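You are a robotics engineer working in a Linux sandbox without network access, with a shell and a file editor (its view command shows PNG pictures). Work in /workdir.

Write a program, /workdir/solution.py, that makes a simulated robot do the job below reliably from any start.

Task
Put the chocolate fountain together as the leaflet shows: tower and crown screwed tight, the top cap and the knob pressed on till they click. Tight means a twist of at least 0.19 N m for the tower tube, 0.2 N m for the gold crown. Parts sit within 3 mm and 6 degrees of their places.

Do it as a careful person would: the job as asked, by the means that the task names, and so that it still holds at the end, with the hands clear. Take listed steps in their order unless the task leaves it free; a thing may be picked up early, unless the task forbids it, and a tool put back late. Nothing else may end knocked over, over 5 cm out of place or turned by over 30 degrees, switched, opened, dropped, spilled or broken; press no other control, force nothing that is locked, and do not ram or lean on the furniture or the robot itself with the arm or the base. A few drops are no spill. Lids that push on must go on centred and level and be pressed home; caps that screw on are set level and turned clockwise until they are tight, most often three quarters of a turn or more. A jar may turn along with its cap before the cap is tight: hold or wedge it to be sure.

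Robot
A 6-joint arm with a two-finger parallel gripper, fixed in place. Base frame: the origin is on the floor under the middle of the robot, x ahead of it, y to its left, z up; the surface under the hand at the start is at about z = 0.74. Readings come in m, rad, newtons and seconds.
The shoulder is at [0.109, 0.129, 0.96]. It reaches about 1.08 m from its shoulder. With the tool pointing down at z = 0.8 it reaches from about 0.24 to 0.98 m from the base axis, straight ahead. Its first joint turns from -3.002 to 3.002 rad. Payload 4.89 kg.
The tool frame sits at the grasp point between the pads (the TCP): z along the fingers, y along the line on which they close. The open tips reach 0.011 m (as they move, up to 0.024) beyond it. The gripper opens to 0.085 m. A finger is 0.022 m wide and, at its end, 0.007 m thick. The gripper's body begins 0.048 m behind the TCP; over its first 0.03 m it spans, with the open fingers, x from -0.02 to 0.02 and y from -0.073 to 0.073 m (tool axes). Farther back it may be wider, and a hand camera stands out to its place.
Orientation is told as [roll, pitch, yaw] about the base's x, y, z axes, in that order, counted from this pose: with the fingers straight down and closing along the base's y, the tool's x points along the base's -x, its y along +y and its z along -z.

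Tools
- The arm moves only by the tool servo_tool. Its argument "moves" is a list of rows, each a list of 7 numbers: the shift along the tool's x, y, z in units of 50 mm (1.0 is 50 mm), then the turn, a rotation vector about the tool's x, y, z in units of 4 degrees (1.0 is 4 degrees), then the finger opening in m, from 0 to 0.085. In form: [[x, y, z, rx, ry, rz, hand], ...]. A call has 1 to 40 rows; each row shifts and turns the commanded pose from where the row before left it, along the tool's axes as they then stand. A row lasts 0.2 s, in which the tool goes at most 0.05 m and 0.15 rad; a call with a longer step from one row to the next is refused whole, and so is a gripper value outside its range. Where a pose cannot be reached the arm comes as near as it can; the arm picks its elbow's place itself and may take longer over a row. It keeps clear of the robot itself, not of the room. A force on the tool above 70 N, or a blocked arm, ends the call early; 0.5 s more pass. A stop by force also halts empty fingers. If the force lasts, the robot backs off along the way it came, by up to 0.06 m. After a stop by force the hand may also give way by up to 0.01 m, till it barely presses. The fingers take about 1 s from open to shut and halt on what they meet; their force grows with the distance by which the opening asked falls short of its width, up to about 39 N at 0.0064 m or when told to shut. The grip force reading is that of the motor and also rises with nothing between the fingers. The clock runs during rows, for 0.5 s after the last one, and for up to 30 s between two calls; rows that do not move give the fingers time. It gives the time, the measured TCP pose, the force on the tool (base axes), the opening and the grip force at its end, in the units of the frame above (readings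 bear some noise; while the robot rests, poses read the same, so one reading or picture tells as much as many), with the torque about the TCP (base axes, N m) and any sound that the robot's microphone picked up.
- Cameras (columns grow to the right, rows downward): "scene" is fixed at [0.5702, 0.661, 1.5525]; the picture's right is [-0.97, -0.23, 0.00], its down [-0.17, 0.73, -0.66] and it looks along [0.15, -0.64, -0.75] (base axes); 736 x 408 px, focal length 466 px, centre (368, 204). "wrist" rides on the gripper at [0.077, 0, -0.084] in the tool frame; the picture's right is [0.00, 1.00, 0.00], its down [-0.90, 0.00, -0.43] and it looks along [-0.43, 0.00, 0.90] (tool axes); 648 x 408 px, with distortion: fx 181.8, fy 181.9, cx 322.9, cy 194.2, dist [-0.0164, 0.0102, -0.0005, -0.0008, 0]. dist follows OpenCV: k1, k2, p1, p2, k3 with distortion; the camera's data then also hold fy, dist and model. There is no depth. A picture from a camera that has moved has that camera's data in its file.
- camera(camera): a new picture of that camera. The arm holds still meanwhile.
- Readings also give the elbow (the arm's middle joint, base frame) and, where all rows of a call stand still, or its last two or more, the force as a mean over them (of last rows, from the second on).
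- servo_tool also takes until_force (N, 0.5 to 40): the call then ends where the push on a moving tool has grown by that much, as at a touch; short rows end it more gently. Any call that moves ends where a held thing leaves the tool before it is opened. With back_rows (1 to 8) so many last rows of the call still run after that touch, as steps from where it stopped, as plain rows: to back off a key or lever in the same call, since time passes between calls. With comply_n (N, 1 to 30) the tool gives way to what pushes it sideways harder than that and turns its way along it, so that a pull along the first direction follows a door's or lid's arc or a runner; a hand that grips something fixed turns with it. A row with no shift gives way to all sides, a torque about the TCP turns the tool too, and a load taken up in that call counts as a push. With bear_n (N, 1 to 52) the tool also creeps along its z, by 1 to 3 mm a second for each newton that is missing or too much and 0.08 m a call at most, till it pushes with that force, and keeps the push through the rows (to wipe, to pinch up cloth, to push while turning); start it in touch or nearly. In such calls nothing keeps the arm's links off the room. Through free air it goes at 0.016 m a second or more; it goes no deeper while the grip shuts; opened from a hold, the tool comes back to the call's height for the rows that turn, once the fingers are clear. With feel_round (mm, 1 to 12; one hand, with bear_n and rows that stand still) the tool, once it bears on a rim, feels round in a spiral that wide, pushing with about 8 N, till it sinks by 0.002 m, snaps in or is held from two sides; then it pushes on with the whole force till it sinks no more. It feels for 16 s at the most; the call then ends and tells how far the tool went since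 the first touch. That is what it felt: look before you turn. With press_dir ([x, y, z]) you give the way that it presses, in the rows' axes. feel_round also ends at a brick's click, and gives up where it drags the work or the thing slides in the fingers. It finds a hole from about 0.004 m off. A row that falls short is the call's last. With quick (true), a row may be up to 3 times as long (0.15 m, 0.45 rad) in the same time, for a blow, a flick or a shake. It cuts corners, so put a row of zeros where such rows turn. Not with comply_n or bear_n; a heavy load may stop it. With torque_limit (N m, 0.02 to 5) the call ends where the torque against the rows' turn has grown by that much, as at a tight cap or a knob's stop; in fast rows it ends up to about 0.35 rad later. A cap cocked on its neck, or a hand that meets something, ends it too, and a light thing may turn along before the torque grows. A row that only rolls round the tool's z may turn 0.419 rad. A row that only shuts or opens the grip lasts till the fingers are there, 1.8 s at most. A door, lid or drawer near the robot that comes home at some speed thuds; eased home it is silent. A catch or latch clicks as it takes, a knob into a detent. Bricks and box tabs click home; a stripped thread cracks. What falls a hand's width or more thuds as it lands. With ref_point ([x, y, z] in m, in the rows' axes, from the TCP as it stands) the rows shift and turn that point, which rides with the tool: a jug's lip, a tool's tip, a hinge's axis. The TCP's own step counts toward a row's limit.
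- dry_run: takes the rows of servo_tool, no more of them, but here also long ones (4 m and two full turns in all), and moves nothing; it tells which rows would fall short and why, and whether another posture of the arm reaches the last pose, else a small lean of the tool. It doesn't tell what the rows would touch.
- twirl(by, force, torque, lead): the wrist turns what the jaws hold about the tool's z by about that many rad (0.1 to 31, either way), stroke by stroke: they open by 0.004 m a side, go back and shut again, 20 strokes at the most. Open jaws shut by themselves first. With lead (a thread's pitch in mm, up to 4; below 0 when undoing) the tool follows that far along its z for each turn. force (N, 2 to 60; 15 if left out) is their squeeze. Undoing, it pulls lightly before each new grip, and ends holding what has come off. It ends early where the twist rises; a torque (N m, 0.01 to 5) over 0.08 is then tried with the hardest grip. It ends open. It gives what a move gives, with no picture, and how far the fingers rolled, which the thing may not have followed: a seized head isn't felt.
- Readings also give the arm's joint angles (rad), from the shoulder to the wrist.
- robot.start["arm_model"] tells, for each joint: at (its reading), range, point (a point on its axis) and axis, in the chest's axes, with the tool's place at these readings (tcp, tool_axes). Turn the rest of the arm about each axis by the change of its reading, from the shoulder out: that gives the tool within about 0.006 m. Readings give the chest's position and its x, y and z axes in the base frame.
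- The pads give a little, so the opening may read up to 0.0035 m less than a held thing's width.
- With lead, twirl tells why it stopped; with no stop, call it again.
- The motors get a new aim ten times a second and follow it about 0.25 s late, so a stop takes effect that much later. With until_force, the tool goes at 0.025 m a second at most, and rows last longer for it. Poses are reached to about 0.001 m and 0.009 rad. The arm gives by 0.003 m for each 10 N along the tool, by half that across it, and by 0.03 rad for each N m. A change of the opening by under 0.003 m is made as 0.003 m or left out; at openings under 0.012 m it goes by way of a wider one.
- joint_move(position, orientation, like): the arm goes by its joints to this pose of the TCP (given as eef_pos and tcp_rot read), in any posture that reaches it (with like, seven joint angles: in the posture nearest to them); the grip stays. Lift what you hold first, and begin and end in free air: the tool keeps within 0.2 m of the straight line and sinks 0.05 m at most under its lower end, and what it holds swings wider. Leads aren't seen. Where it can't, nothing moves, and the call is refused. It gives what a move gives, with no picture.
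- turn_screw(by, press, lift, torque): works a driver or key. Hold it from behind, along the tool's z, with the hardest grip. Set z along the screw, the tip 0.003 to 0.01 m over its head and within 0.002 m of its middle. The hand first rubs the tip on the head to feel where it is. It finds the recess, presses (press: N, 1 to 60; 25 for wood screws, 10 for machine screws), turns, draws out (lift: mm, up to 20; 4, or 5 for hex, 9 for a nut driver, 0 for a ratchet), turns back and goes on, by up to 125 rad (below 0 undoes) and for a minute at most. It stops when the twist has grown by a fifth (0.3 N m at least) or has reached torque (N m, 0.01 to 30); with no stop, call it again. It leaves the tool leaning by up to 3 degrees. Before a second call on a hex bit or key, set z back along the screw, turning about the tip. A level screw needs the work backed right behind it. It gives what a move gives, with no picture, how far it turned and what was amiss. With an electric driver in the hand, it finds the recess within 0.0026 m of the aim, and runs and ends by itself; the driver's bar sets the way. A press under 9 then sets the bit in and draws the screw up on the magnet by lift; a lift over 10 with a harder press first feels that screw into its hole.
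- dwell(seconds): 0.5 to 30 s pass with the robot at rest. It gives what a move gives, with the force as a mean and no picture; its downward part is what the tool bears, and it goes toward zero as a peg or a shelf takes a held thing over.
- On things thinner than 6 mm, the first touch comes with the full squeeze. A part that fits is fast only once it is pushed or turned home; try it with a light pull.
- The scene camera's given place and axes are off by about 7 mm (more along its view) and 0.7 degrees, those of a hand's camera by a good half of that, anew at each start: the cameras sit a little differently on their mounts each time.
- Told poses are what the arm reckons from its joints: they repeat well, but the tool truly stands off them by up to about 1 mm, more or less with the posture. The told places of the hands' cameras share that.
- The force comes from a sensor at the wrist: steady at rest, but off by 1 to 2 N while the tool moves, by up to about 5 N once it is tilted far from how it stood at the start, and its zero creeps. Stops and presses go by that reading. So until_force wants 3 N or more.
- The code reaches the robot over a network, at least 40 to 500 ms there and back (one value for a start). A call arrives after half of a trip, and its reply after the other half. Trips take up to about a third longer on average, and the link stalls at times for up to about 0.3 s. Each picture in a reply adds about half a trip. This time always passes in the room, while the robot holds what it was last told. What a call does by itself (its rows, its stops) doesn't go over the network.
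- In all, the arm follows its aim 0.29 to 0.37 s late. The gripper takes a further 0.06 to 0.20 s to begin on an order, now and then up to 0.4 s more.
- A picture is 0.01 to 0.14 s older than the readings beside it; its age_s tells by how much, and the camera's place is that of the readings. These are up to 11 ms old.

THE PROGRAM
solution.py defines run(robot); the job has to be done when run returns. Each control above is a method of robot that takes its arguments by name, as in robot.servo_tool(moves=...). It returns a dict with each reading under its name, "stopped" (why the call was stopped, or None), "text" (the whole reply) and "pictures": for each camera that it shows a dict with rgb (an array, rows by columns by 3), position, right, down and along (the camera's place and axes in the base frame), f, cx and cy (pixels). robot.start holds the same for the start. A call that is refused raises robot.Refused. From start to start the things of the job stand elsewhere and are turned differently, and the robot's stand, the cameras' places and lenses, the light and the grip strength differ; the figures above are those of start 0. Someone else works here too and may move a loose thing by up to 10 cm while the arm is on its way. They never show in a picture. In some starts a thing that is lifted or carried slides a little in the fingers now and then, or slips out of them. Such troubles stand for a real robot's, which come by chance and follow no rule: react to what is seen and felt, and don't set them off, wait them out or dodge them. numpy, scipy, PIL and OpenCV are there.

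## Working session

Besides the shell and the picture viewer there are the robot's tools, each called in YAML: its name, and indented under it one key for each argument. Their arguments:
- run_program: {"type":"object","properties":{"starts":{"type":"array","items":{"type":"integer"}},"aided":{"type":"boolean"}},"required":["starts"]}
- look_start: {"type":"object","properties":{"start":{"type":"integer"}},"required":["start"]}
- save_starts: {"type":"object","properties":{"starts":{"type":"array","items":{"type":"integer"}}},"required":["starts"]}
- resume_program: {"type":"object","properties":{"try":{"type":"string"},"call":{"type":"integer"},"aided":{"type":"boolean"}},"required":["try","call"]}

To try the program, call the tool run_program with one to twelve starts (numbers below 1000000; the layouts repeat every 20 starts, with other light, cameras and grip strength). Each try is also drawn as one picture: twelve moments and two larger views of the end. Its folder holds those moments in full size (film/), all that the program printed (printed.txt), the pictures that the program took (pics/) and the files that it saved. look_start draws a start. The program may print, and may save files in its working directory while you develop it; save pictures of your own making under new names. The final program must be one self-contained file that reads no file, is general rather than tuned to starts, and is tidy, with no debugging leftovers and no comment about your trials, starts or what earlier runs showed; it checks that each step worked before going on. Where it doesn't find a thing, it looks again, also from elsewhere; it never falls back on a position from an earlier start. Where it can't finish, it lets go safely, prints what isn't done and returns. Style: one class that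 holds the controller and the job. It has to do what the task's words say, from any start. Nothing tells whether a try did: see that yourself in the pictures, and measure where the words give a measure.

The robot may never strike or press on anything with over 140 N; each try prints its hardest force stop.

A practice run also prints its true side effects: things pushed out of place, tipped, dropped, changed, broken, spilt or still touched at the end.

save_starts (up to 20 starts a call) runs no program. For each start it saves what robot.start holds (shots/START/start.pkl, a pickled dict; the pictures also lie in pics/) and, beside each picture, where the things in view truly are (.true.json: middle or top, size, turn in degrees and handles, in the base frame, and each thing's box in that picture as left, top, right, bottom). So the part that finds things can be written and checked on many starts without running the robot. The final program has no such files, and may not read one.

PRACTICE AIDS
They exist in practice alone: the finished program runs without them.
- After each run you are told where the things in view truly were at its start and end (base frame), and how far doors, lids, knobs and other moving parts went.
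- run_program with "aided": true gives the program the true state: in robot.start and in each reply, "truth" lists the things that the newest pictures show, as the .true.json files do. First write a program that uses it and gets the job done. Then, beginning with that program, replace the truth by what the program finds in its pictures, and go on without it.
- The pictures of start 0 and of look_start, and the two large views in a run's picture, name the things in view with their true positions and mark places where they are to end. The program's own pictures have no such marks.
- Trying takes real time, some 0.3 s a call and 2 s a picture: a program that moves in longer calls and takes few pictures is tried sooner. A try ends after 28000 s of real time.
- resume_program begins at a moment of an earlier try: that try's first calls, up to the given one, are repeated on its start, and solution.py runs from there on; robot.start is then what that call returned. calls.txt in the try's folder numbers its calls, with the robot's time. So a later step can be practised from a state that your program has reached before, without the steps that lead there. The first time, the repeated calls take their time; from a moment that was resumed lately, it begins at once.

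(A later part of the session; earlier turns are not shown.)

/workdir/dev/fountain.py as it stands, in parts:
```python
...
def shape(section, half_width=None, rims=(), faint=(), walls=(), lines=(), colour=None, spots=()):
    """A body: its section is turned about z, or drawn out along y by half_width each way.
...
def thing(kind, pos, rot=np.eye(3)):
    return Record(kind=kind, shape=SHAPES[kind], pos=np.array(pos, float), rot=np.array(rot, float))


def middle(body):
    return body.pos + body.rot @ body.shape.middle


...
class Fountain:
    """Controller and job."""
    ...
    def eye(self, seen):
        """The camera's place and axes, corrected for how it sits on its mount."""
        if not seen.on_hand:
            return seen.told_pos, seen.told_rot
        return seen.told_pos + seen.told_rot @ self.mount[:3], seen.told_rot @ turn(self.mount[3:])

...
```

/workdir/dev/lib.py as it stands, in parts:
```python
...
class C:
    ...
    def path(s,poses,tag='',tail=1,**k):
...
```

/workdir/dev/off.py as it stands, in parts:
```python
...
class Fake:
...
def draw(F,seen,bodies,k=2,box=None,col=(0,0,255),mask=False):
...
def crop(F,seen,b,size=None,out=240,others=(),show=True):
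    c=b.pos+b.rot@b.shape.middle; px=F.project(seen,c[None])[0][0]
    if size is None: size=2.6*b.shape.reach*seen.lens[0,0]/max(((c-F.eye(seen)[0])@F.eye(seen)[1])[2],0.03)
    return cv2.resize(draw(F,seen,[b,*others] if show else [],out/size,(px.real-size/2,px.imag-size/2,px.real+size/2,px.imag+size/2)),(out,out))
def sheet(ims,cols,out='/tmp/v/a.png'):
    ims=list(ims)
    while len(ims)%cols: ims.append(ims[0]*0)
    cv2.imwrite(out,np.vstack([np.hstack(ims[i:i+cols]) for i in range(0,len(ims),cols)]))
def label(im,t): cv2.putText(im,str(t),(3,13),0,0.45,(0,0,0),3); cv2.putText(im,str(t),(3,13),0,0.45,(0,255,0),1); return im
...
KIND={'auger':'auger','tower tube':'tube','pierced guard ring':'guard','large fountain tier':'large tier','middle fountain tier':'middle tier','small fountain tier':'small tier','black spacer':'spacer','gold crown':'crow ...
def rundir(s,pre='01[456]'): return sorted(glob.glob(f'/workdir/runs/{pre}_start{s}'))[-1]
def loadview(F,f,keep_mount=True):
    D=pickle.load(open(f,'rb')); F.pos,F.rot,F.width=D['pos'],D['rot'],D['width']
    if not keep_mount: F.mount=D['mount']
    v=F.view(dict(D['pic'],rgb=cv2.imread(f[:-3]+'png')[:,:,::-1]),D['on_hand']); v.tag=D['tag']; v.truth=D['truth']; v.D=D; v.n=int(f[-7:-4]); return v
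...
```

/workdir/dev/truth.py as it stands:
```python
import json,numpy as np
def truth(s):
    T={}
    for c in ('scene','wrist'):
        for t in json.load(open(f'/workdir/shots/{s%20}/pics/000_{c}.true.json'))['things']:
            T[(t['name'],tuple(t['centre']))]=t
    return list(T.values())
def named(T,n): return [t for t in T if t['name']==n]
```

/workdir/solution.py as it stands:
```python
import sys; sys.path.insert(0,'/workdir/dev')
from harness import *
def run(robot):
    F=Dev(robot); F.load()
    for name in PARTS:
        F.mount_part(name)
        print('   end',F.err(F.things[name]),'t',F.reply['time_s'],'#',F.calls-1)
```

run_program:
  starts: [12,0]
  aided: true

```text
start 12: the program crashed; ended at 1269 s after 1223 calls; force stops 0; side effects: none; picture: runs/017_start12/film.png
truly, at the start (base frame, m): fountain base middle [0.743, -0.085, 0.789], turned -92.0 degrees; auger middle [0.849, 0.093, 0.837], turned -85.0 degrees; pierced guard ring middle [0.778, 0.088, 0.761], turned -85.0 degrees; large fountain tier middle [0.854, 0.3, 0.762], turned 107.0 degrees; black spacer middle [0.706, 0.121, 0.759], turned 87.0 degrees; middle fountain tier middle [0.838, -0.364, 0.765], turned -91.0 degrees; black spacer middle [0.67, -0.428, 0.755], turned 43.0 degrees; small fountain tier middle [0.708, 0.221, 0.765], turned -47.0 degrees; tower tube middle [0.852, -0.263, 0.834], turned -91.0 degrees; gold crown middle [0.916, -0.242, 0.758], turned -12.0 degrees; white top cap middle [0.731, -0.327, 0.761], turned -91.0 degrees; red knob middle [0.864, -0.452, 0.749], turned -1.0 degrees
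truly, at the end (base frame, m): fountain base middle [0.779, -0.086, 0.789], turned -56.0 degrees; pierced guard ring middle [0.757, -0.063, 0.818], turned -25.0 degrees; large fountain tier middle [0.854, 0.3, 0.762], turned 107.0 degrees; black spacer middle [0.706, 0.121, 0.759], turned 87.0 degrees; middle fountain tier middle [0.838, -0.364, 0.765], turned -91.0 degrees; small fountain tier middle [0.708, 0.221, 0.765], turned -47.0 degrees; tower tube middle [0.803, -0.07, 0.888], turned -52.0 degrees; white top cap middle [0.731, -0.327, 0.761], turned -91.0 degrees; red knob middle [0.864, -0.452, 0.749], turned -1.0 degrees; blue tier board middle [0.784, 0.163, 0.751], turned -85.0 degrees; fountain leaflet middle [1.082, -0.053, 0.873], turned -94.0 degrees
d by as much as was asked; the commanded pose now lies on the row's line, as far along as the tool got"]
   guard short 171.1 push [ 0.3 -0.1  1.7] off [-1.5  5.2]
   > #1184 t 1241.0 p [0.763, -0.0815, 1.0024] F [0.8, 0.0, 0.4] T [0.03, 0.06, -0.02] w 0.0497 q6 -0.01 ["stopped in row 2: the force on the tool changed by as much as was asked; the commanded pose now lies on the row's line, as far along as the tool got"]
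   guard short 171.4 push [ 0.7 -0.2  1.6] off [-3.   3.3]
   > #1188 t 1245.2 p [0.7616, -0.0835, 1.0021] F [0.9, 0.4, -0.3] T [-0.03, 0.06, -0.05] w 0.0497 q6 -0.01 ["stopped in row 2: the force on the tool changed by as much as was asked; the commanded pose now lies on the row's line, as far along as the tool got"]
   guard short 170.9 push [ 0.  -0.3  0.8] off [-4.4  1.2]
   > #1192 t 1249.5 p [0.7611, -0.0845, 1.0016] F [0.7, 0.0, -0.6] T [-0.01, 0.04, -0.03] w 0.0497 q6 -0.00 ["stopped in row 2: the force on the tool changed by as much as was asked; the commanded pose now lies on the row's line, as far along as the tool got"]
   guard short 170.4 push [ 0.7 -0.1  0.4] off [-4.9  0.2]
   > #1196 t 1253.7 p [0.7614, -0.0868, 1.0019] F [0.4, 0.1, -0.3] T [-0.01, 0.0, -0.02] w 0.0497 q6 -0.02 ["stopped in row 2: the force on the tool changed by as much as was asked; the commanded pose now lies on the row's line, as far along as the tool got"]
   guard short 170.7 push [ 0.2 -0.3  0.7] off [-4.6 -2.1]
   > #1200 t 1258.0 p [0.763, -0.0872, 1.0034] F [0.8, 1.1, -1.1] T [-0.11, 0.02, -0.11] w 0.0608 q6 -0.01 ['mean force: [0.81, 0.77, -1.11]', 'heard: thud']
   end err [ 16.  -23.8 169.4] tilt 0.0/173 z 0.818 t 1261.4 # 1202
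large tier v19 located 0.42 err [ 0.7 -0.9  0.6] tilt 4.5/5 z 0.762
Traceback (most recent call last):
  File "solution.py", line 6, in run
    F.mount_part(name)
    ~~~~~~~~~~~~^^^^^^
  File "/workdir/dev/fountain.py", line 1076, in mount_part
    plan = self.pick_up(name, self.locate(name))
  File "/workdir/dev/harness.py", line 36, in pick_up
    s.tag='pick '+name; p=super().pick_up(name,views)
                          ~~~~~~~~~~~~~~~^^^^^^^^^^^^
  File "/workdir/dev/fountain.py", line 953, in pick_up
    raise Unfinished(f'the {name} is out of reach')
fountain.Unfinished: the large tier is out of reach

start 0: the program crashed; ended at 1365 s after 1424 calls; force stops 0; side effects: none; picture: runs/017_start0/film.png
truly, at the start (base frame, m): fountain base middle [0.774, -0.048, 0.789], turned -90.0 degrees; auger middle [0.85, 0.145, 0.837], turned -86.0 degrees; pierced guard ring middle [0.778, 0.14, 0.761], turned -86.0 degrees; large fountain tier middle [0.851, 0.307, 0.764], turned -27.0 degrees; black spacer middle [0.704, 0.126, 0.759], turned -111.0 degrees; middle fountain tier middle [0.853, -0.378, 0.764], turned 61.0 degrees; black spacer middle [0.689, -0.178, 0.757], turned 92.0 degrees; small fountain tier middle [0.711, 0.251, 0.765], turned -86.0 degrees; tower tube middle [0.902, -0.195, 0.765], turned 56.0 degrees; gold crown middle [0.778, -0.214, 0.761], turned -90.0 degrees; white top cap middle [0.743, -0.334, 0.761], turned -4.0 degrees; red knob middle [0.716, -0.403, 0.749], turned -166.0 degrees; blue peg board middle [0.79, -0.276, 0.752], turned -90.0 degrees; blue tier board middle [0.785, 0.216, 0.751], turned -86.0 degrees
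truly, at the end (base frame, m): fountain base middle [0.774, -0.048, 0.789], turned -90.0 degrees; large fountain tier middle [0.804, -0.048, 0.863], turned -58.0 degrees; black spacer middle [0.704, 0.126, 0.759], turned -111.0 degrees; middle fountain tier middle [0.853, -0.378, 0.764], turned 61.0 degrees; small fountain tier middle [0.711, 0.251, 0.765], turned -86.0 degrees; tower tube middle [0.803, -0.048, 0.888], turned 161.0 degrees; white top cap middle [0.743, -0.334, 0.761], turned -4.0 degrees; red knob middle [0.716, -0.403, 0.749], turned -166.0 degrees; blue tier board middle [0.785, 0.216, 0.751], turned -86.0 degrees; fountain leaflet middle [1.086, -0.033, 0.873], turned -92.0 degrees; blue peg board middle [0.79, -0.276, 0.752], turned -90.0 degrees
 0.5 -0.  -2.5] tilt 0.0/0 z 0.888 t 1275.3 # 1355
guard v12 located 0.75 err [-0.2  0.6  1.3] tilt 0.3/0 z 0.761
   picked lean -45 w 0.0499 # 1365
   held v13 0.70 before err [-0.3  0.8  0.8] tilt 0.1/0 z 1.006 after err [-0.1  0.7  0.9] tilt 1.2/0 z 1.006
   > #1369 t 1308.0 p [0.7957, -0.046, 0.8321] F [-0.9, 0.6, 0.8] T [0.03, -0.06, -0.05] w 0.0499 q6 0.02 ["stopped in row 11: the force on the tool changed by as much as was asked; the commanded pose now lies on the row's line, as far along as the tool got"]
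   guard short 0.5 push [-0.2  0.4 -0.5] off [-0.2 -0.2]
   end err [-0.5 -0.   1.5] tilt 0.0/0 z 0.815 t 1318.4 # 1373
large tier v17 located 0.61 err [0.2 0.2 1. ] tilt 6.2/6 z 0.764
   picked lean 30 w 0.0428 # 1380
   held v18 0.39 before err [-0.5  0.2  0.9] tilt 0.3/1 z 1.010 after err [-0.7  0.7  1.1] tilt 0.3/1 z 1.010
   > #1386 t 1345.6 p [0.8009, -0.0432, 0.9361] F [0.3, 0.9, -1.4] T [0.0, 0.04, -0.08] w 0.0428 q6 -2.26 ["stopped in row 7: the force on the tool changed by as much as was asked; the commanded pose now lies on the row's line, as far along as the tool got"]
   large tier short 40.1 push [-0.9  1.5 -0.2] off [-0.   0.2]
   > #1390 t 1351.2 p [0.8007, -0.0431, 0.8961] F [0.3, 0.2, 1.0] T [0.03, 0.06, -0.03] w 0.0428 q6 -2.27 ["stopped in row 4: the force on the tool changed by as much as was asked; the commanded pose now lies on the row's line, as far along as the tool got"]
   large tier short 0.1 push [-0.4  0.8  1.4] off [-0.1  0.3]
   end err [-0.5 -0.   1.2] tilt 0.0/0 z 0.863 t 1356.6 # 1394
lower spacer v22 located 0.47 err [-0.6 -0.3  0.5] tilt 0.3/0 z 0.759
   NOT picked lean 30 w 0.0679 # 1397
lower spacer v25 located 0.53 err [-0.9  3.1 -5.8] tilt 1.9/0 z 0.759
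Traceback (most recent call last):
  File "solution.py", line 6, in run
    F.mount_part(name)
    ~~~~~~~~~~~~^^^^^^
  File "/workdir/dev/fountain.py", line 1076, in mount_part
    plan = self.pick_up(name, self.locate(name))
  File "/workdir/dev/harness.py", line 36, in pick_up
    s.tag='pick '+name; p=super().pick_up(name,views)
                          ~~~~~~~~~~~~~~~^^^^^^^^^^^^
  File "/workdir/dev/fountain.py", line 953, in pick_up
    raise Unfinished(f'the {name} is out of reach')
fountain.Unfinished: the lower spacer is out of reach
```

```bash
cd /workdir && cut -c1-230 runs/017_start12/printed.txt | head -50; echo; cut -c1-200 runs/017_start0/printed.txt | head -30
```

```text
auger v2 located 0.56 err [ 1.2 -0.4 -0.3] tilt 0.3/0 z 0.837
   picked lean 0 w 0.0227 # 7
   held v3 0.56 before err [ 0.9 -1.5  0. ] tilt 0.4/1 z 0.921 after err [ 0.9 -1.1  0.2] tilt 0.6/1 z 0.921
   > #13 t 24.3 p [0.7728, -0.0868, 0.9617] F [0.1, -0.8, 0.0] T [0.1, -0.04, 0.01] w 0.0227 q6 -2.63 ["stopped in row 3: the force on the tool changed by as much as was asked; the commanded pose now lies on the row's line, as far
   auger short -0.1 push [0.  0.4 0.9] off [ 0. -0.]
   end err [-0.  -0.8  0.2] tilt 0.0/0 z 0.891 t 29.4 # 17
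tube v9 located 0.23 err [ 0.3 -0.3  0.3] tilt 0.1/0 z 0.834
   picked lean 0 w 0.0328 # 28
   held v10 0.33 before err [-0.  -0.1  4.5] tilt 0.2/0 z 1.075 after err [-0.3 -0.6  4.2] tilt 0.5/0 z 1.075
   > #34 t 65.0 p [0.7724, -0.0865, 0.9737] F [0.1, -0.8, -2.2] T [0.06, -0.08, 0.02] w 0.0328 q6 -1.07 ["stopped in row 11: the force on the tool changed by as much as was asked; the commanded pose now lies on the row's line, as 
   tube short 4.4 push [ 1.4 -2.3 -1.6] off [-0.3  0.6]
   > #38 t 69.3 p [0.7733, -0.087, 0.9737] F [-0.1, -0.7, 0.0] T [0.12, -0.03, 0.01] w 0.0328 q6 -1.07 ["stopped in row 2: the force on the tool changed by as much as was asked; the commanded pose now lies on the row's line, as fa
   tube short 4.4 push [-0.5 -0.2  1.2] off [0.6 0. ]
   > #42 t 73.5 p [0.7743, -0.0873, 0.9739] F [-0.8, 0.3, -0.7] T [0.09, 0.04, -0.01] w 0.0328 q6 -1.07 ["stopped in row 2: the force on the tool changed by as much as was asked; the commanded pose now lies on the row's line, as f
   tube short 4.6 push [-0.9  0.5  0.8] off [ 1.7 -0.3]
   > #46 t 77.8 p [0.7744, -0.0858, 0.9738] F [0.0, -1.0, 0.3] T [0.0, -0.09, 0.01] w 0.0328 q6 -1.07 ["stopped in row 2: the force on the tool changed by as much as was asked; the commanded pose now lies on the row's line, as far
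   tube short 4.5 push [ 0.1 -0.4  0.7] off [1.7 1.2]
   > #50 t 82.0 p [0.7719, -0.0862, 0.9734] F [-0.3, -0.9, 0.2] T [0.04, -0.09, 0.01] w 0.0328 q6 -1.07 ["stopped in row 2: the force on the tool changed by as much as was asked; the commanded pose now lies on the row's line, as f
   tube short 4.3 push [ 1.3 -0.3  0.9] off [-0.9  1.3]
   > #54 t 86.2 p [0.7723, -0.0858, 0.9735] F [0.4, -1.6, -0.1] T [-0.12, -0.21, 0.01] w 0.0328 q6 -1.07 ["stopped in row 2: the force on the tool changed by as much as was asked; the commanded pose now lies on the row's line, as 
   tube short 4.2 push [ 1.  -1.8  0.4] off [-0.6  1.6]
   > #58 t 90.5 p [0.7727, -0.0861, 0.9734] F [-0.5, 0.0, 0.0] T [-0.03, -0.15, 0.01] w 0.0328 q6 -1.07 ["stopped in row 2: the force on the tool changed by as much as was asked; the commanded pose now lies on the row's line, as f
   tube short 4.1 push [-0.5  0.4  0.5] off [0.  0.9]
   > #62 t 94.7 p [0.7711, -0.0867, 0.9732] F [-0.3, -0.2, 0.2] T [0.07, 0.0, 0.02] w 0.0328 q6 -1.07 ["stopped in row 2: the force on the tool changed by as much as was asked; the commanded pose now lies on the row's line, as far
   tube short 3.9 push [1.  0.9 0.6] off [-1.3  0.6]
   > #66 t 99.0 p [0.7723, -0.0859, 0.9732] F [-0.3, -0.8, 0.2] T [0.08, 0.0, 0.01] w 0.0328 q6 -1.07 ["stopped in row 1: the force on the tool changed by as much as was asked; the commanded pose now lies on the row's line, as far
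   tube short 3.9 push [-0.2 -0.3  0.8] off [-0.3  0.9]
   > #70 t 103.3 p [0.772, -0.0876, 0.9734] F [0.1, 0.0, -0.3] T [0.06, -0.1, 0.01] w 0.0328 q6 -1.07 ["stopped in row 2: the force on the tool changed by as much as was asked; the commanded pose now lies on the row's line, as far
   tube short 4.1 push [-0.1  0.4  1.2] off [-0.7 -0.6]
   > #74 t 107.3 p [0.7738, -0.0884, 0.9735] F [-1.2, 0.6, -0.1] T [0.26, -0.03, 0.02] w 0.0328 q6 -1.07 ["stopped in row 2: the force on the tool changed by as much as was asked; the commanded pose now lies on the row's line, as 
   tube short 4.1 push [-1.   0.9  0.6] off [ 0.9 -1. ]
   > #78 t 111.5 p [0.7727, -0.0875, 0.9734] F [-0.2, -0.2, -0.2] T [0.09, -0.03, 0.01] w 0.0328 q6 -1.07 ["stopped in row 2: the force on the tool changed by as much as was asked; the commanded pose now lies on the row's line, as
   tube short 4.1 push [-0.3  0.8  0.6] off [ 0.  -0.5]
   > #82 t 115.9 p [0.7756, -0.0871, 0.9734] F [-0.9, 0.4, 0.6] T [0.24, -0.08, 0.01] w 0.0328 q6 -1.07 ["stopped in row 1: the force on the tool changed by as much as was asked; the commanded pose now lies on the row's line, as f
   tube short 4.1 push [-0.7  1.3  1.3] off [ 2.9 -0.2]
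   > #86 t 120.2 p [0.775, -0.0865, 0.9735] F [-0.4, -0.6, 0.5] T [0.24, -0.08, 0.02] w 0.0328 q6 -1.07 ["stopped in row 2: the force on the tool changed by as much as was asked; the commanded pose now lies on the row's line, as f
   tube short 4.2 push [-0.2  0.1  1.2] off [2.4 0.5]
   > #90 t 124.4 p [0.7759, -0.0852, 0.9734] F [-1.0, -0.4, 0.1] T [0.07, -0.02, 0.0] w 0.0328 q6 -1.07 ["stopped in row 2: the force on the tool changed by as much as was asked; the commanded pose now lies on the row's line, as f
   tube short 4.1 push [-1.   0.4  0.7] off [3.2 1.8]
   > #94 t 128.6 p [0.7734, -0.0843, 0.9733] F [-0.3, -0.2, 0.2] T [0.02, 0.03, 0.01] w 0.0328 q6 -1.07 ["stopped in row 2: the force on the tool changed by as much as was asked; the commanded pose now lies on the row's line, as f
   tube short 4.0 push [ 0.5 -0.7  0.2] off [1.  2.4]
   > #98 t 132.8 p [0.7731, -0.0839, 0.9731] F [0.7, -1.9, 0.3] T [-0.04, -0.31, 0.01] w 0.0328 q6 -1.07 ["stopped in row 2: the force on the tool changed by as much as was asked; the commanded pose now lies on the row's line, as 
   tube short 3.8 push [ 0.8 -1.   0.9] off [0.4 3. ]
   > #102 t 137.1 p [0.7734, -0.085, 0.9731] F [0.6, -0.7, 0.3] T [0.09, -0.3, 0.01] w 0.0328 q6 -1.07 ["stopped in row 2: the force on the tool changed by as much as was asked; the commanded pose now lies on the row's line, as fa
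   tube short 3.8 push [ 0.9 -0.1  0.9] off [0.7 2. ]
   > #106 t 141.3 p [0.7715, -0.0845, 0.9731] F [0.1, -0.7, 0.6] T [0.08, -0.04, 0.01] w 0.0328 q6 -1.07 ["stopped in row 2: the force on the tool changed by as much as was asked; the commanded pose now lies on the row's line, as 
   tube short 3.9 push [ 1.5 -0.9  0.8] off [-2.1  2.4]
   > #110 t 145.4 p [0.7712, -0.0854, 0.9729] F [2.0, -1.7, -0.4] T [-0.15, -0.43, 0.01] w 0.0328 q6 -1.07 ["stopped in row 1: the force on the tool changed by as much as was asked; the commanded pose now lies on the row's line, a
   tube short 3.6 push [ 3.1 -2.4  0.7] off [-1.   1.6]
   > #114 t 149.7 p [0.7721, -0.0855, 0.9729] F [0.5, -0.8, 0.1] T [0.08, -0.14, 0.01] w 0.0328 q6 -1.07 ["stopped in row 1: the force on the tool changed by as much as was asked; the commanded pose now lies on the row's line, as 

auger v2 located 0.31 err [-0.1 -0.2  1. ] tilt 0.1/0 z 0.837
   picked lean 0 w 0.0232 # 8
   held v3 0.31 before err [-0.2 -0.8  0.3] tilt 0.3/0 z 0.921 after err [ 0.  -0.7  0.2] tilt 0.9/0 z 0.921
   > #14 t 24.9 p [0.8027, -0.0499, 0.9626] F [0.6, -0.9, 1.5] T [-0.13, 0.02, 0.01] w 0.0228 q6 1.59 ["stopped in row 3: the force on the tool changed by as much as was asked; the commanded pose now 
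   auger short -0.1 push [ 0.7 -0.5  0.4] off [-0.4 -0.1]
   end err [ 0.5 -0.   0.9] tilt 0.0/0 z 0.891 t 30.1 # 18
tube v7 located 0.49 err [-0.1 -0.3  0. ] tilt 95.5/96 z 0.765
   picked lean -75 w 0.0329 # 28
   held v8 0.48 before err [-1.   0.5  2. ] tilt 0.2/4 z 1.079 after err [-1.4  0.7  1.5] tilt 1.9/4 z 1.079
   > #34 t 67.9 p [0.7924, -0.0416, 0.8914] F [-2.5, 3.4, -2.8] T [-0.01, -0.24, 0.08] w 0.0329 q6 0.10 ["stopped in row 11: the force on the tool changed by as much as was asked; the commanded pose n
   tube short 0.6 push [ 0.   4.3 -0.9] off [-0.9  0.5]
   gripped #41 t 84.4 p [0.8037, -0.048, 0.9705] F [1.2, 1.9, 0.2] T [-0.04, 0.02, 0.02] w 0.0331 q6 -2.90 ['mean force: [0.55, 1.1, 0.37]']
   turn #42 t 87.5 p [0.8033, -0.0481, 0.9698] F [0.0, 0.4, 3.0] T [-0.04, 0.07, 0.02] w 0.0331 q6 -1.50 []
   turn #43 t 90.2 p [0.8028, -0.048, 0.9693] F [-1.1, 2.1, 3.1] T [0.03, -0.05, 0.06] w 0.0331 q6 -0.10 []
   turn #44 t 92.9 p [0.8033, -0.0479, 0.9686] F [-0.9, 2.4, 3.4] T [-0.02, -0.05, 0.05] w 0.0331 q6 1.30 []
   turn #45 t 95.6 p [0.8034, -0.0477, 0.968] F [0.0, 0.0, 5.4] T [0.06, 0.03, 0.05] w 0.0331 q6 2.70 []
   gripped #52 t 106.5 p [0.8028, -0.0476, 0.9687] F [-1.0, -0.8, 0.2] T [-0.05, -0.07, 0.0] w 0.0336 q6 -2.90 ['mean force: [-0.68, -0.51, 0.13]']
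   turn #53 t 109.2 p [0.8034, -0.0473, 0.968] F [1.2, 0.3, 2.9] T [-0.06, 0.12, 0.05] w 0.0336 q6 -1.50 []
   turn #54 t 111.8 p [0.8037, -0.0481, 0.9674] F [1.6, 0.0, 3.2] T [-0.07, 0.07, 0.04] w 0.0336 q6 -0.10 []
   turn #55 t 114.5 p [0.8032, -0.0483, 0.9671] F [1.0, -2.6, 3.7] T [0.05, -0.05, 0.04] w 0.0336 q6 1.30 []
   turn #56 t 117.2 p [0.8026, -0.048, 0.966] F [-2.4, -0.8, 5.4] T [0.06, -0.02, 0.05] w 0.0336 q6 2.70 []
   gripped #62 t 126.9 p [0.8034, -0.0478, 0.9658] F [0.6, -0.6, -0.2] T [0.02, 0.15, 0.0] w 0.034 q6 -2.90 ['mean force: [0.58, -0.46, -0.16]']
   > #63 t 129.2 p [0.8034, -0.0479, 0.9653] F [-0.3, 0.9, 0.4] T [-0.13, -0.03, -0.12] w 0.034 q6 -1.91 ['stopped in row 8: the torque grew by the amount asked; the commanded pose is now the measured
   turn #63 t 129.2 p [0.8034, -0.0479, 0.9653] F [-0.3, 0.9, 0.4] T [-0.13, -0.03, -0.12] w 0.034 q6 -1.91 ['stopped in row 8: the torque grew by the amount asked; the commanded pose is now the measu
   > #64 t 130.2 p [0.8034, -0.0479, 0.9653] F [0.0, -0.4, 0.2] T [0.05, 0.0, -0.16] w 0.034 q6 -1.87 ['stopped in row 2: the torque grew by the amount asked; the commanded pose is now the measured on
   turn #64 t 130.2 p [0.8034, -0.0479, 0.9653] F [0.0, -0.4, 0.2] T [0.05, 0.0, -0.16] w 0.034 q6 -1.87 ['stopped in row 2: the torque grew by the amount asked; the commanded pose is now the measured
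   > #65 t 131.1 p [0.8034, -0.0479, 0.9653] F [-0.4, 0.3, 0.1] T [-0.05, -0.03, -0.17] w 0.034 q6 -1.85 ['stopped in row 2: the torque grew by the amount asked; the commanded pose is now the measured
   turn #65 t 131.1 p [0.8034, -0.0479, 0.9653] F [-0.4, 0.3, 0.1] T [-0.05, -0.03, -0.17] w 0.034 q6 -1.85 ['stopped in row 2: the torque grew by the amount asked; the commanded pose is now the measu
   > #66 t 132.0 p [0.8034, -0.0479, 0.9652] F [0.5, 0.4, 0.7] T [-0.05, 0.09, -0.2] w 0.034 q6 -1.83 ['stopped in row 2: the torque grew by the amount asked; the commanded pose is now the measured on
   turn #66 t 132.0 p [0.8034, -0.0479, 0.9652] F [0.5, 0.4, 0.7] T [-0.05, 0.09, -0.2] w 0.034 q6 -1.83 ['stopped in row 2: the torque grew by the amount asked; the commanded pose is now the measured
```

```bash
cd /workdir && cat > dev/see.py <<'E'
# see.py RUN n1 n2 ... [-c kind] : saved views with believed things drawn
import sys; sys.path.insert(0,'/workdir/dev')
from off import *
a=sys.argv[1:]; focus=None; raw=False
if '-r' in a: a.remove('-r'); raw=True
if '-c' in a: i=a.index('-c'); focus=a[i+1]; del a[i:i+2]
ims=[]
for w in a:
    if 'start' in w: d='/workdir/runs/'+w; F=Fountain(Fake(int(w.split('start')[1]))); continue
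    v=loadview(F,d+'/v%03d.pkl'%int(w),False); B={k:thing(*b) for k,b in v.D['things'].items()}
    if v.D['held']: k,p,R=v.D['held']; B['held']=thing(k,F.pos+F.rot@p,F.rot@R)
    if focus: b=B.get(focus,B.get('held')); ims.append(label(crop(F,v,b,size=max(3.5*b.shape.reach*182/np.linalg.norm(middle(b)-F.eye(v)[0]),60),out=300,show=not raw),w+' '+v.tag))
    else: ims.append(label(draw(F,v,[] if raw else [b for k,b in B.items()],1),w+' '+v.tag))
sheet(ims,min(len(ims),5 if focus else 2))
E
python3 dev/see.py 017_start0 20 21 22 23 24 19 -r; awk 'NR>30 && NR<60' runs/017_start0/printed.txt | grep -v '^   >' | cut -c1-130
```

```text
   turn #67 t 132.9 p [0.8034, -0.0479, 0.9652] F [0.5, -0.1, 0.7] T [0.0, 0.09, -0.21] w 0.034 q6 -1.81 ['stopped in row 2: the t
   turn #68 t 133.8 p [0.8034, -0.0479, 0.9652] F [0.6, 0.2, 0.8] T [-0.03, 0.1, -0.22] w 0.034 q6 -1.79 ['stopped in row 2: the t
   turn #69 t 134.7 p [0.8034, -0.0479, 0.9652] F [0.5, 0.0, 0.3] T [-0.01, 0.08, -0.24] w 0.034 q6 -1.77 ['stopped in row 2: the 
   turn #70 t 135.6 p [0.8034, -0.0479, 0.9652] F [-0.3, 0.2, 1.0] T [-0.03, -0.02, -0.26] w 0.034 q6 -1.75 ['stopped in row 2: th
   turn #71 t 136.4 p [0.8034, -0.0479, 0.9652] F [-0.5, 0.8, 0.8] T [-0.11, -0.05, -0.26] w 0.034 q6 -1.73 ['stopped in row 2: th
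   turn #72 t 137.3 p [0.8034, -0.0478, 0.9652] F [-0.2, 0.4, 0.5] T [-0.01, -0.03, -0.29] w 0.034 q6 -1.71 ['stopped in row 2: th
   turn #73 t 138.2 p [0.8033, -0.0477, 0.9651] F [0.7, -0.1, 1.1] T [0.09, 0.09, -0.26] w 0.034 q6 -1.70 ['stopped in row 2: the 
   turn #74 t 139.1 p [0.8033, -0.0476, 0.9652] F [-0.4, 0.5, -0.1] T [-0.03, -0.05, -0.21] w 0.0336 q6 -1.68 ['stopped in row 2: 
   turn #75 t 140.1 p [0.8033, -0.0476, 0.9652] F [-0.2, 0.0, 0.9] T [-0.02, -0.02, -0.15] w 0.0329 q6 -1.65 ['stopped in row 2: t
   turn #76 t 141.0 p [0.8033, -0.0476, 0.9652] F [0.1, -0.1, 0.3] T [0.02, 0.02, -0.17] w 0.0329 q6 -1.62 ['stopped in row 2: the
   turn #77 t 141.9 p [0.8033, -0.0476, 0.9652] F [-0.4, 0.2, 1.2] T [-0.01, -0.06, -0.18] w 0.0329 q6 -1.60 ['stopped in row 2: t
   turn #78 t 142.8 p [0.8033, -0.0476, 0.9652] F [0.2, 0.4, 0.4] T [-0.05, 0.03, -0.2] w 0.0329 q6 -1.58 ['stopped in row 2: the 
   turn #79 t 143.7 p [0.8033, -0.0476, 0.9652] F [-0.2, 0.0, 0.5] T [0.01, -0.01, -0.21] w 0.0329 q6 -1.56 ['stopped in row 2: th
   turn #80 t 144.6 p [0.8033, -0.0476, 0.9652] F [0.1, -0.2, 1.0] T [0.04, 0.01, -0.23] w 0.0329 q6 -1.54 ['stopped in row 2: the
```

View /tmp/v/a.png

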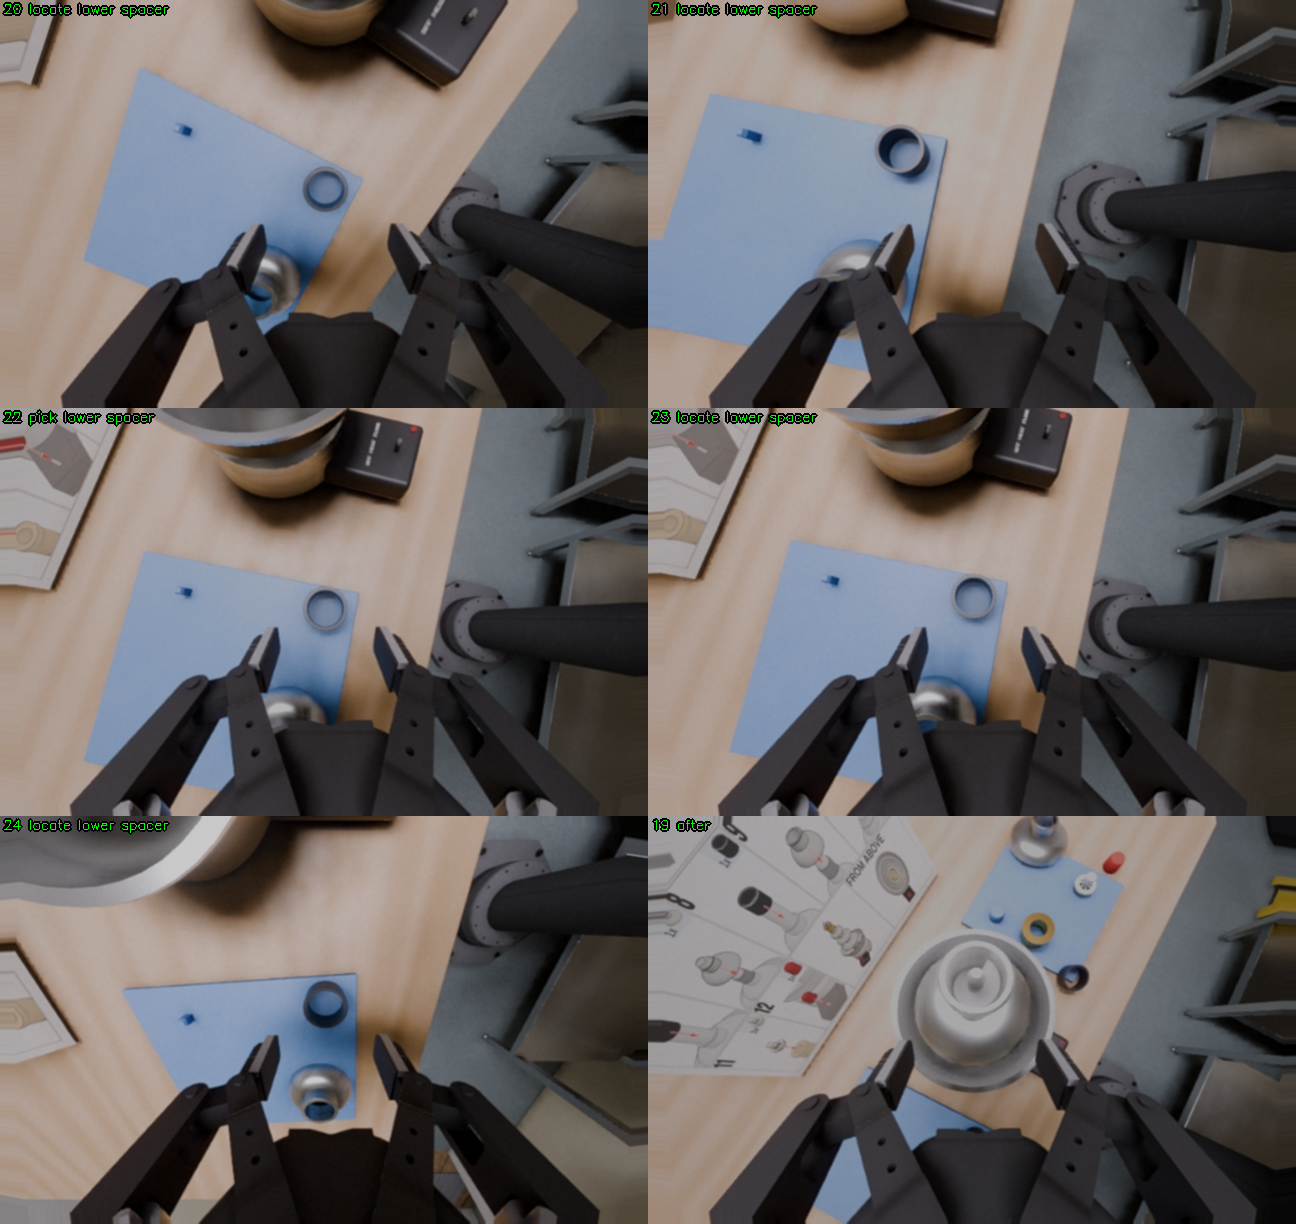

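```bash
cd /workdir && for r in 009 010 011; do echo == $r; grep -n "T \[" runs/${r}_start12/printed.txt | cut -c1-210 | tail -14; done; sed -n '/def run/,$p' runs/010_start12/solution.py 2>/dev/null | head -40; ls runs/010_start12
```

```text
== 009
19:go [ 0.8517 -0.2625  0.9058] t 30.5 p [0.8524, -0.2635, 0.9054] err [ 0.7 -1.  -0.4] [ 4. -0. -0.] F [-0.3, -0.8, -0.6] T [0.12, -0.03, 0.01] w 0.0601 0.1 | []
20:go [ 0.8513 -0.262   0.9054] t 31.6 p [0.8518, -0.2627, 0.9054] err [ 0.5 -0.7  0. ] [ 6. -0. -0.] F [-0.2, -0.5, 0.0] T [0.08, -0.04, 0.0] w 0.0601 0.0 | []
21:grip 0.000 t 33.5 p [0.8516, -0.2629, 0.9049] err [ 0.3 -0.9 -0.5] [ 4. -2. -0.] F [-0.5, -0.2, 0.0] T [0.08, -0.07, 0.02] w 0.0328 29.7 | ['mean force: [-0.25, -0.27, -0.26]']
22:go [ 0.852 -0.263  0.93 ] t 35.3 p [0.8522, -0.2639, 0.9293] err [ 0.2 -0.9 -0.7] [ 2. -2. -0.] F [-0.7, -1.0, -2.2] T [0.16, -0.1, -0.01] w 0.0328 30.2 | []
23:go [ 0.852 -0.263  1.   ] t 36.6 p [0.8525, -0.2639, 0.9999] err [ 0.5 -0.9 -0.1] [ 2. -2. -0.] F [-0.3, -1.1, -2.0] T [0.16, -0.05, 0.0] w 0.0328 29.8 | []
24:go [ 0.792 -0.263  1.03 ] t 38.2 p [0.7925, -0.2641, 1.0292] err [ 0.5 -1.1 -0.8] [ 2. -2. -0.] F [-0.8, -0.5, -1.5] T [0.09, -0.11, 0.0] w 0.0328 29.7 | []
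25:go [ 0.7529 -0.1667  1.145 ] t 39.9 p [0.7528, -0.1672, 1.145] err [-0.1 -0.5  0. ] [ 2. -2. -0.] F [0.0, -1.1, -1.6] T [0.17, -0.01, 0.0] w 0.0328 29.9 | []
26:go [ 0.7729 -0.0867  1.145 ] t 41.4 p [0.7729, -0.0872, 1.1444] err [ 0.  -0.5 -0.6] [-2. -2. -0.] F [-0.4, -0.6, -1.5] T [0.09, -0.07, 0.01] w 0.0328 30.1 | []
27:go [ 0.7729 -0.0862  1.1456] t 42.6 p [0.773, -0.0876, 1.1457] err [ 0.1 -1.4  0.1] [ 3. -0. -0.] F [-0.3, -1.0, -1.7] T [0.14, -0.06, 0.0] w 0.0328 29.6 | []
28:go [ 0.7728 -0.0853  1.1449] t 43.7 p [0.7733, -0.0858, 1.1445] err [ 0.5 -0.5 -0.4] [ 1. -2. -0.] F [-0.3, -0.8, -1.7] T [0.11, -0.05, 0.01] w 0.0328 29.5 | []
29:go [ 0.7729 -0.0867  1.12  ] t 46.6 p [0.7731, -0.0865, 1.1197] err [ 0.2  0.2 -0.3] [ 1. -2. -0.] F [-0.5, -0.6, -1.8] T [0.1, -0.08, 0.01] w 0.0328 29.6 | []
30:go [ 0.7729 -0.0867  0.98  ] t 53.6 p [0.7731, -0.0871, 0.98] err [ 0.2 -0.4  0. ] [ 1. -2. -0.] F [-0.3, -0.6, -1.2] T [0.1, -0.05, 0.02] w 0.0328 29.6 | []
31:go [ 0.7729 -0.0867  0.95  ] t 56.5 p [0.772, -0.0865, 0.9649] err [-0.9  0.2 14.9] [ 1. -0. -0.] F [-4.0, -0.1, -2.5] T [0.11, -0.03, 0.03] w 0.0328 29.9 | ["stopped in row 10: the force on the tool changed
32:dwell t 57.8 p [0.7721, -0.0865, 0.9649] err [0.1 0.  0. ] [0. 0. 0.] F [-5.5, 0.3, -2.2] T [0.1, -0.06, 0.01] w 0.0328 29.7 | ['mean force: [-5.3, 0.15, -2.34]']
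== 010
1:turn t 59.4 p [0.7721, -0.0862, 0.9647] err [ 0.   0.2 -0.2] [2. 2. 2.] F [-2.3, 2.3, -2.1] T [0.18, 0.07, 0.06] w 0.0328 30.1 | ['mean force: [-2.7, 1.52, -2.25]']
2:turn t 60.9 p [0.7722, -0.0861, 0.9646] err [ 0.1  0.3 -0.3] [3. 2. 3.] F [-2.8, 2.3, -3.0] T [0.0, -0.11, 0.06] w 0.0328 29.6 | ['mean force: [-2.78, 1.91, -2.97]']
3:turn t 62.4 p [0.7724, -0.086, 0.9644] err [ 0.3  0.4 -0.5] [3. 3. 5.] F [-2.7, 1.9, -2.9] T [0.06, -0.09, 0.05] w 0.0328 29.7 | ['mean force: [-2.52, 1.54, -3.08]']
4:turn t 63.9 p [0.7725, -0.0862, 0.9641] err [ 0.4  0.2 -0.8] [2. 2. 3.] F [-2.8, 2.1, -2.5] T [0.04, -0.09, 0.05] w 0.0328 30.2 | ['mean force: [-2.72, 1.67, -2.91]']
5:turn t 65.5 p [0.7727, -0.0862, 0.964] err [ 0.6  0.2 -0.9] [2. 2. 2.] F [-2.8, 1.9, -3.7] T [0.03, -0.1, 0.05] w 0.0328 29.9 | ['mean force: [-2.69, 1.67, -3.18]']
6:turn t 67.0 p [0.7728, -0.0863, 0.9638] err [ 0.7  0.1 -1.1] [3. 2. 3.] F [-2.8, 1.7, -4.4] T [0.04, -0.16, 0.06] w 0.0328 30.0 | ['mean force: [-2.74, 1.75, -4.47]']
7:turn t 68.5 p [0.773, -0.0864, 0.9637] err [ 0.9  0.  -1.2] [4. 1. 2.] F [-3.3, 1.9, -4.4] T [0.0, -0.19, 0.05] w 0.0328 30.2 | ['mean force: [-2.81, 1.92, -4.69]']
8:turn t 70.1 p [0.7727, -0.0865, 0.9639] err [ 0.6 -0.1 -1. ] [4. 1. 2.] F [-2.9, 1.7, -4.8] T [0.01, -0.13, 0.06] w 0.0328 29.5 | ['mean force: [-2.73, 1.67, -5.04]']
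10:twirl t 95.5 p [0.7732, -0.0862, 0.9627] err [ 1.1  0.2 -2.2] [  2.   0. 142.] F [-0.3, -0.1, -0.5] T [0.01, -0.04, 0.01] w 0.0504 0.1 | ['mean force: [-0.24, -0.38, -0.62]', 'fingers rolled: 3.002', 'stroke
12:twirl t 120.7 p [0.7723, -0.0866, 0.9617] err [-0.9 -0.4 -1. ] [ -3.  -2. 141.] F [-0.7, -0.5, -0.5] T [0.08, -0.1, 0.02] w 0.0504 0.0 | ['mean force: [-0.67, -0.44, -0.42]', 'fingers rolled: 3.002', 'stroke
14:twirl t 147.1 p [0.7729, -0.0862, 0.9605] err [ 0.6  0.4 -1.2] [ -3.  -1. 140.] F [-0.1, -0.3, -0.3] T [0.04, -0.01, 0.0] w 0.0504 0.1 | ['mean force: [-0.14, -0.36, -0.27]', 'fingers rolled: 3.002', 'stroke
== 011
3:turn t 155.3 p [0.773, -0.0861, 0.9609] err [ 0.3 -0.1  0.4] [ 1.  3. -2.] F [0.0, -1.1, -0.3] T [0.09, -0.09, 0.04] w 0.0331 29.5 | []
4:turn t 156.3 p [0.773, -0.0861, 0.9609] err [ 0.3 -0.1  0.5] [1. 3. 3.] F [-0.5, -0.7, -0.4] T [0.05, -0.06, 0.04] w 0.0331 29.9 | []
5:turn t 157.2 p [0.773, -0.0862, 0.9608] err [ 0.3 -0.2  0.4] [1. 3. 3.] F [0.6, -1.5, -0.1] T [0.1, 0.03, 0.08] w 0.0331 29.4 | []
6:turn t 158.2 p [0.773, -0.0862, 0.9608] err [ 0.3 -0.2  0.5] [1. 2. 6.] F [0.1, -1.3, -0.3] T [0.07, -0.04, 0.15] w 0.0331 29.4 | []
7:turn t 159.1 p [0.773, -0.0862, 0.9608] err [ 0.3 -0.2  0.5] [2. 2. 8.] F [1.4, -3.6, -0.2] T [0.14, -0.07, 0.22] w 0.0331 30.0 | []
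8:turn t 160.1 p [0.773, -0.0863, 0.9607] err [ 0.3 -0.3  0.5] [ 2.  0. 12.] F [1.5, -3.3, -0.3] T [0.08, -0.02, 0.32] w 0.0331 30.0 | []
9:dwell t 161.3 p [0.773, -0.0863, 0.9607] err [ 0.3 -0.3  0.5] [ 2.  0. 12.] F [1.6, -3.7, 0.2] T [0.13, -0.01, 0.31] w 0.0331 29.3 | ['mean force: [1.47, -3.47, -0.06]']
11:turn t 162.6 p [0.7729, -0.0863, 0.9607] err [-0.1  0.   0. ] [ 0. -0. -2.] F [1.5, -4.4, -0.5] T [0.26, -0.03, 0.35] w 0.0331 29.7 | []
12:turn t 163.5 p [0.7729, -0.0863, 0.9607] err [-0.1  0.   0. ] [-2. -0. -0.] F [1.4, -4.1, 0.0] T [0.19, -0.03, 0.36] w 0.0331 29.3 | []
13:turn t 164.4 p [0.7729, -0.0863, 0.9607] err [-0.1  0.   0. ] [-2. -2. -1.] F [1.7, -3.7, -0.3] T [0.12, 0.02, 0.35] w 0.0331 29.8 | []
14:turn t 165.3 p [0.7729, -0.0864, 0.9606] err [-0.1 -0.1 -0.1] [-2. -2. -1.] F [1.2, -3.8, -0.3] T [0.15, -0.07, 0.35] w 0.0331 30.4 | []
15:turn t 166.3 p [0.7727, -0.0863, 0.9606] err [-0.3  0.  -0.1] [-2. -4.  6.] F [1.0, -3.5, -0.4] T [0.06, -0.05, 0.49] w 0.0331 29.5 | []
17:grip 0.060 t 168.1 p [0.7722, -0.0855, 0.9607] err [-0.8  0.8  0. ] [ -2.  -3. -14.] F [-0.5, -0.7, -0.3] T [0.11, -0.08, 0.01] w 0.0595 0.1 | ['mean force: [-0.1, -1.36, -0.36]']
18:go [ 0.773  -0.0863  1.0107] t 169.5 p [0.7722, -0.0857, 1.011] err [-0.8  0.6  0.3] [ -2.  -3. -14.] F [-0.3, -0.3, -0.4] T [0.05, -0.05, 0.0] w 0.0601 0.0 | []
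def run(robot):
    c=C(robot); c.g=0.0
    for k in range(8):
        o=c.path([(c.p,c.R@rot('z',10*i)) for i in range(1,3)],'turn',tail=2,torque_limit=0.3); 
        if o['stopped']: break
    c.shot('x'); print(c.T('tower tube'),c.T('fountain base'))
    for k in range(3):
        o=c.call('twirl',by=3.0,force=30,torque=0.3,lead=3.0)
        c.shot('x%d'%k); print(c.T('tower tube'),c.T('fountain base'),c.T('auger'))
calls.txt
film
film.png
pics
printed.txt
solution.py
x.pkl
x.png
x0.pkl
x0.png
x1.pkl
x1.png
x2.pkl
x2.png
```

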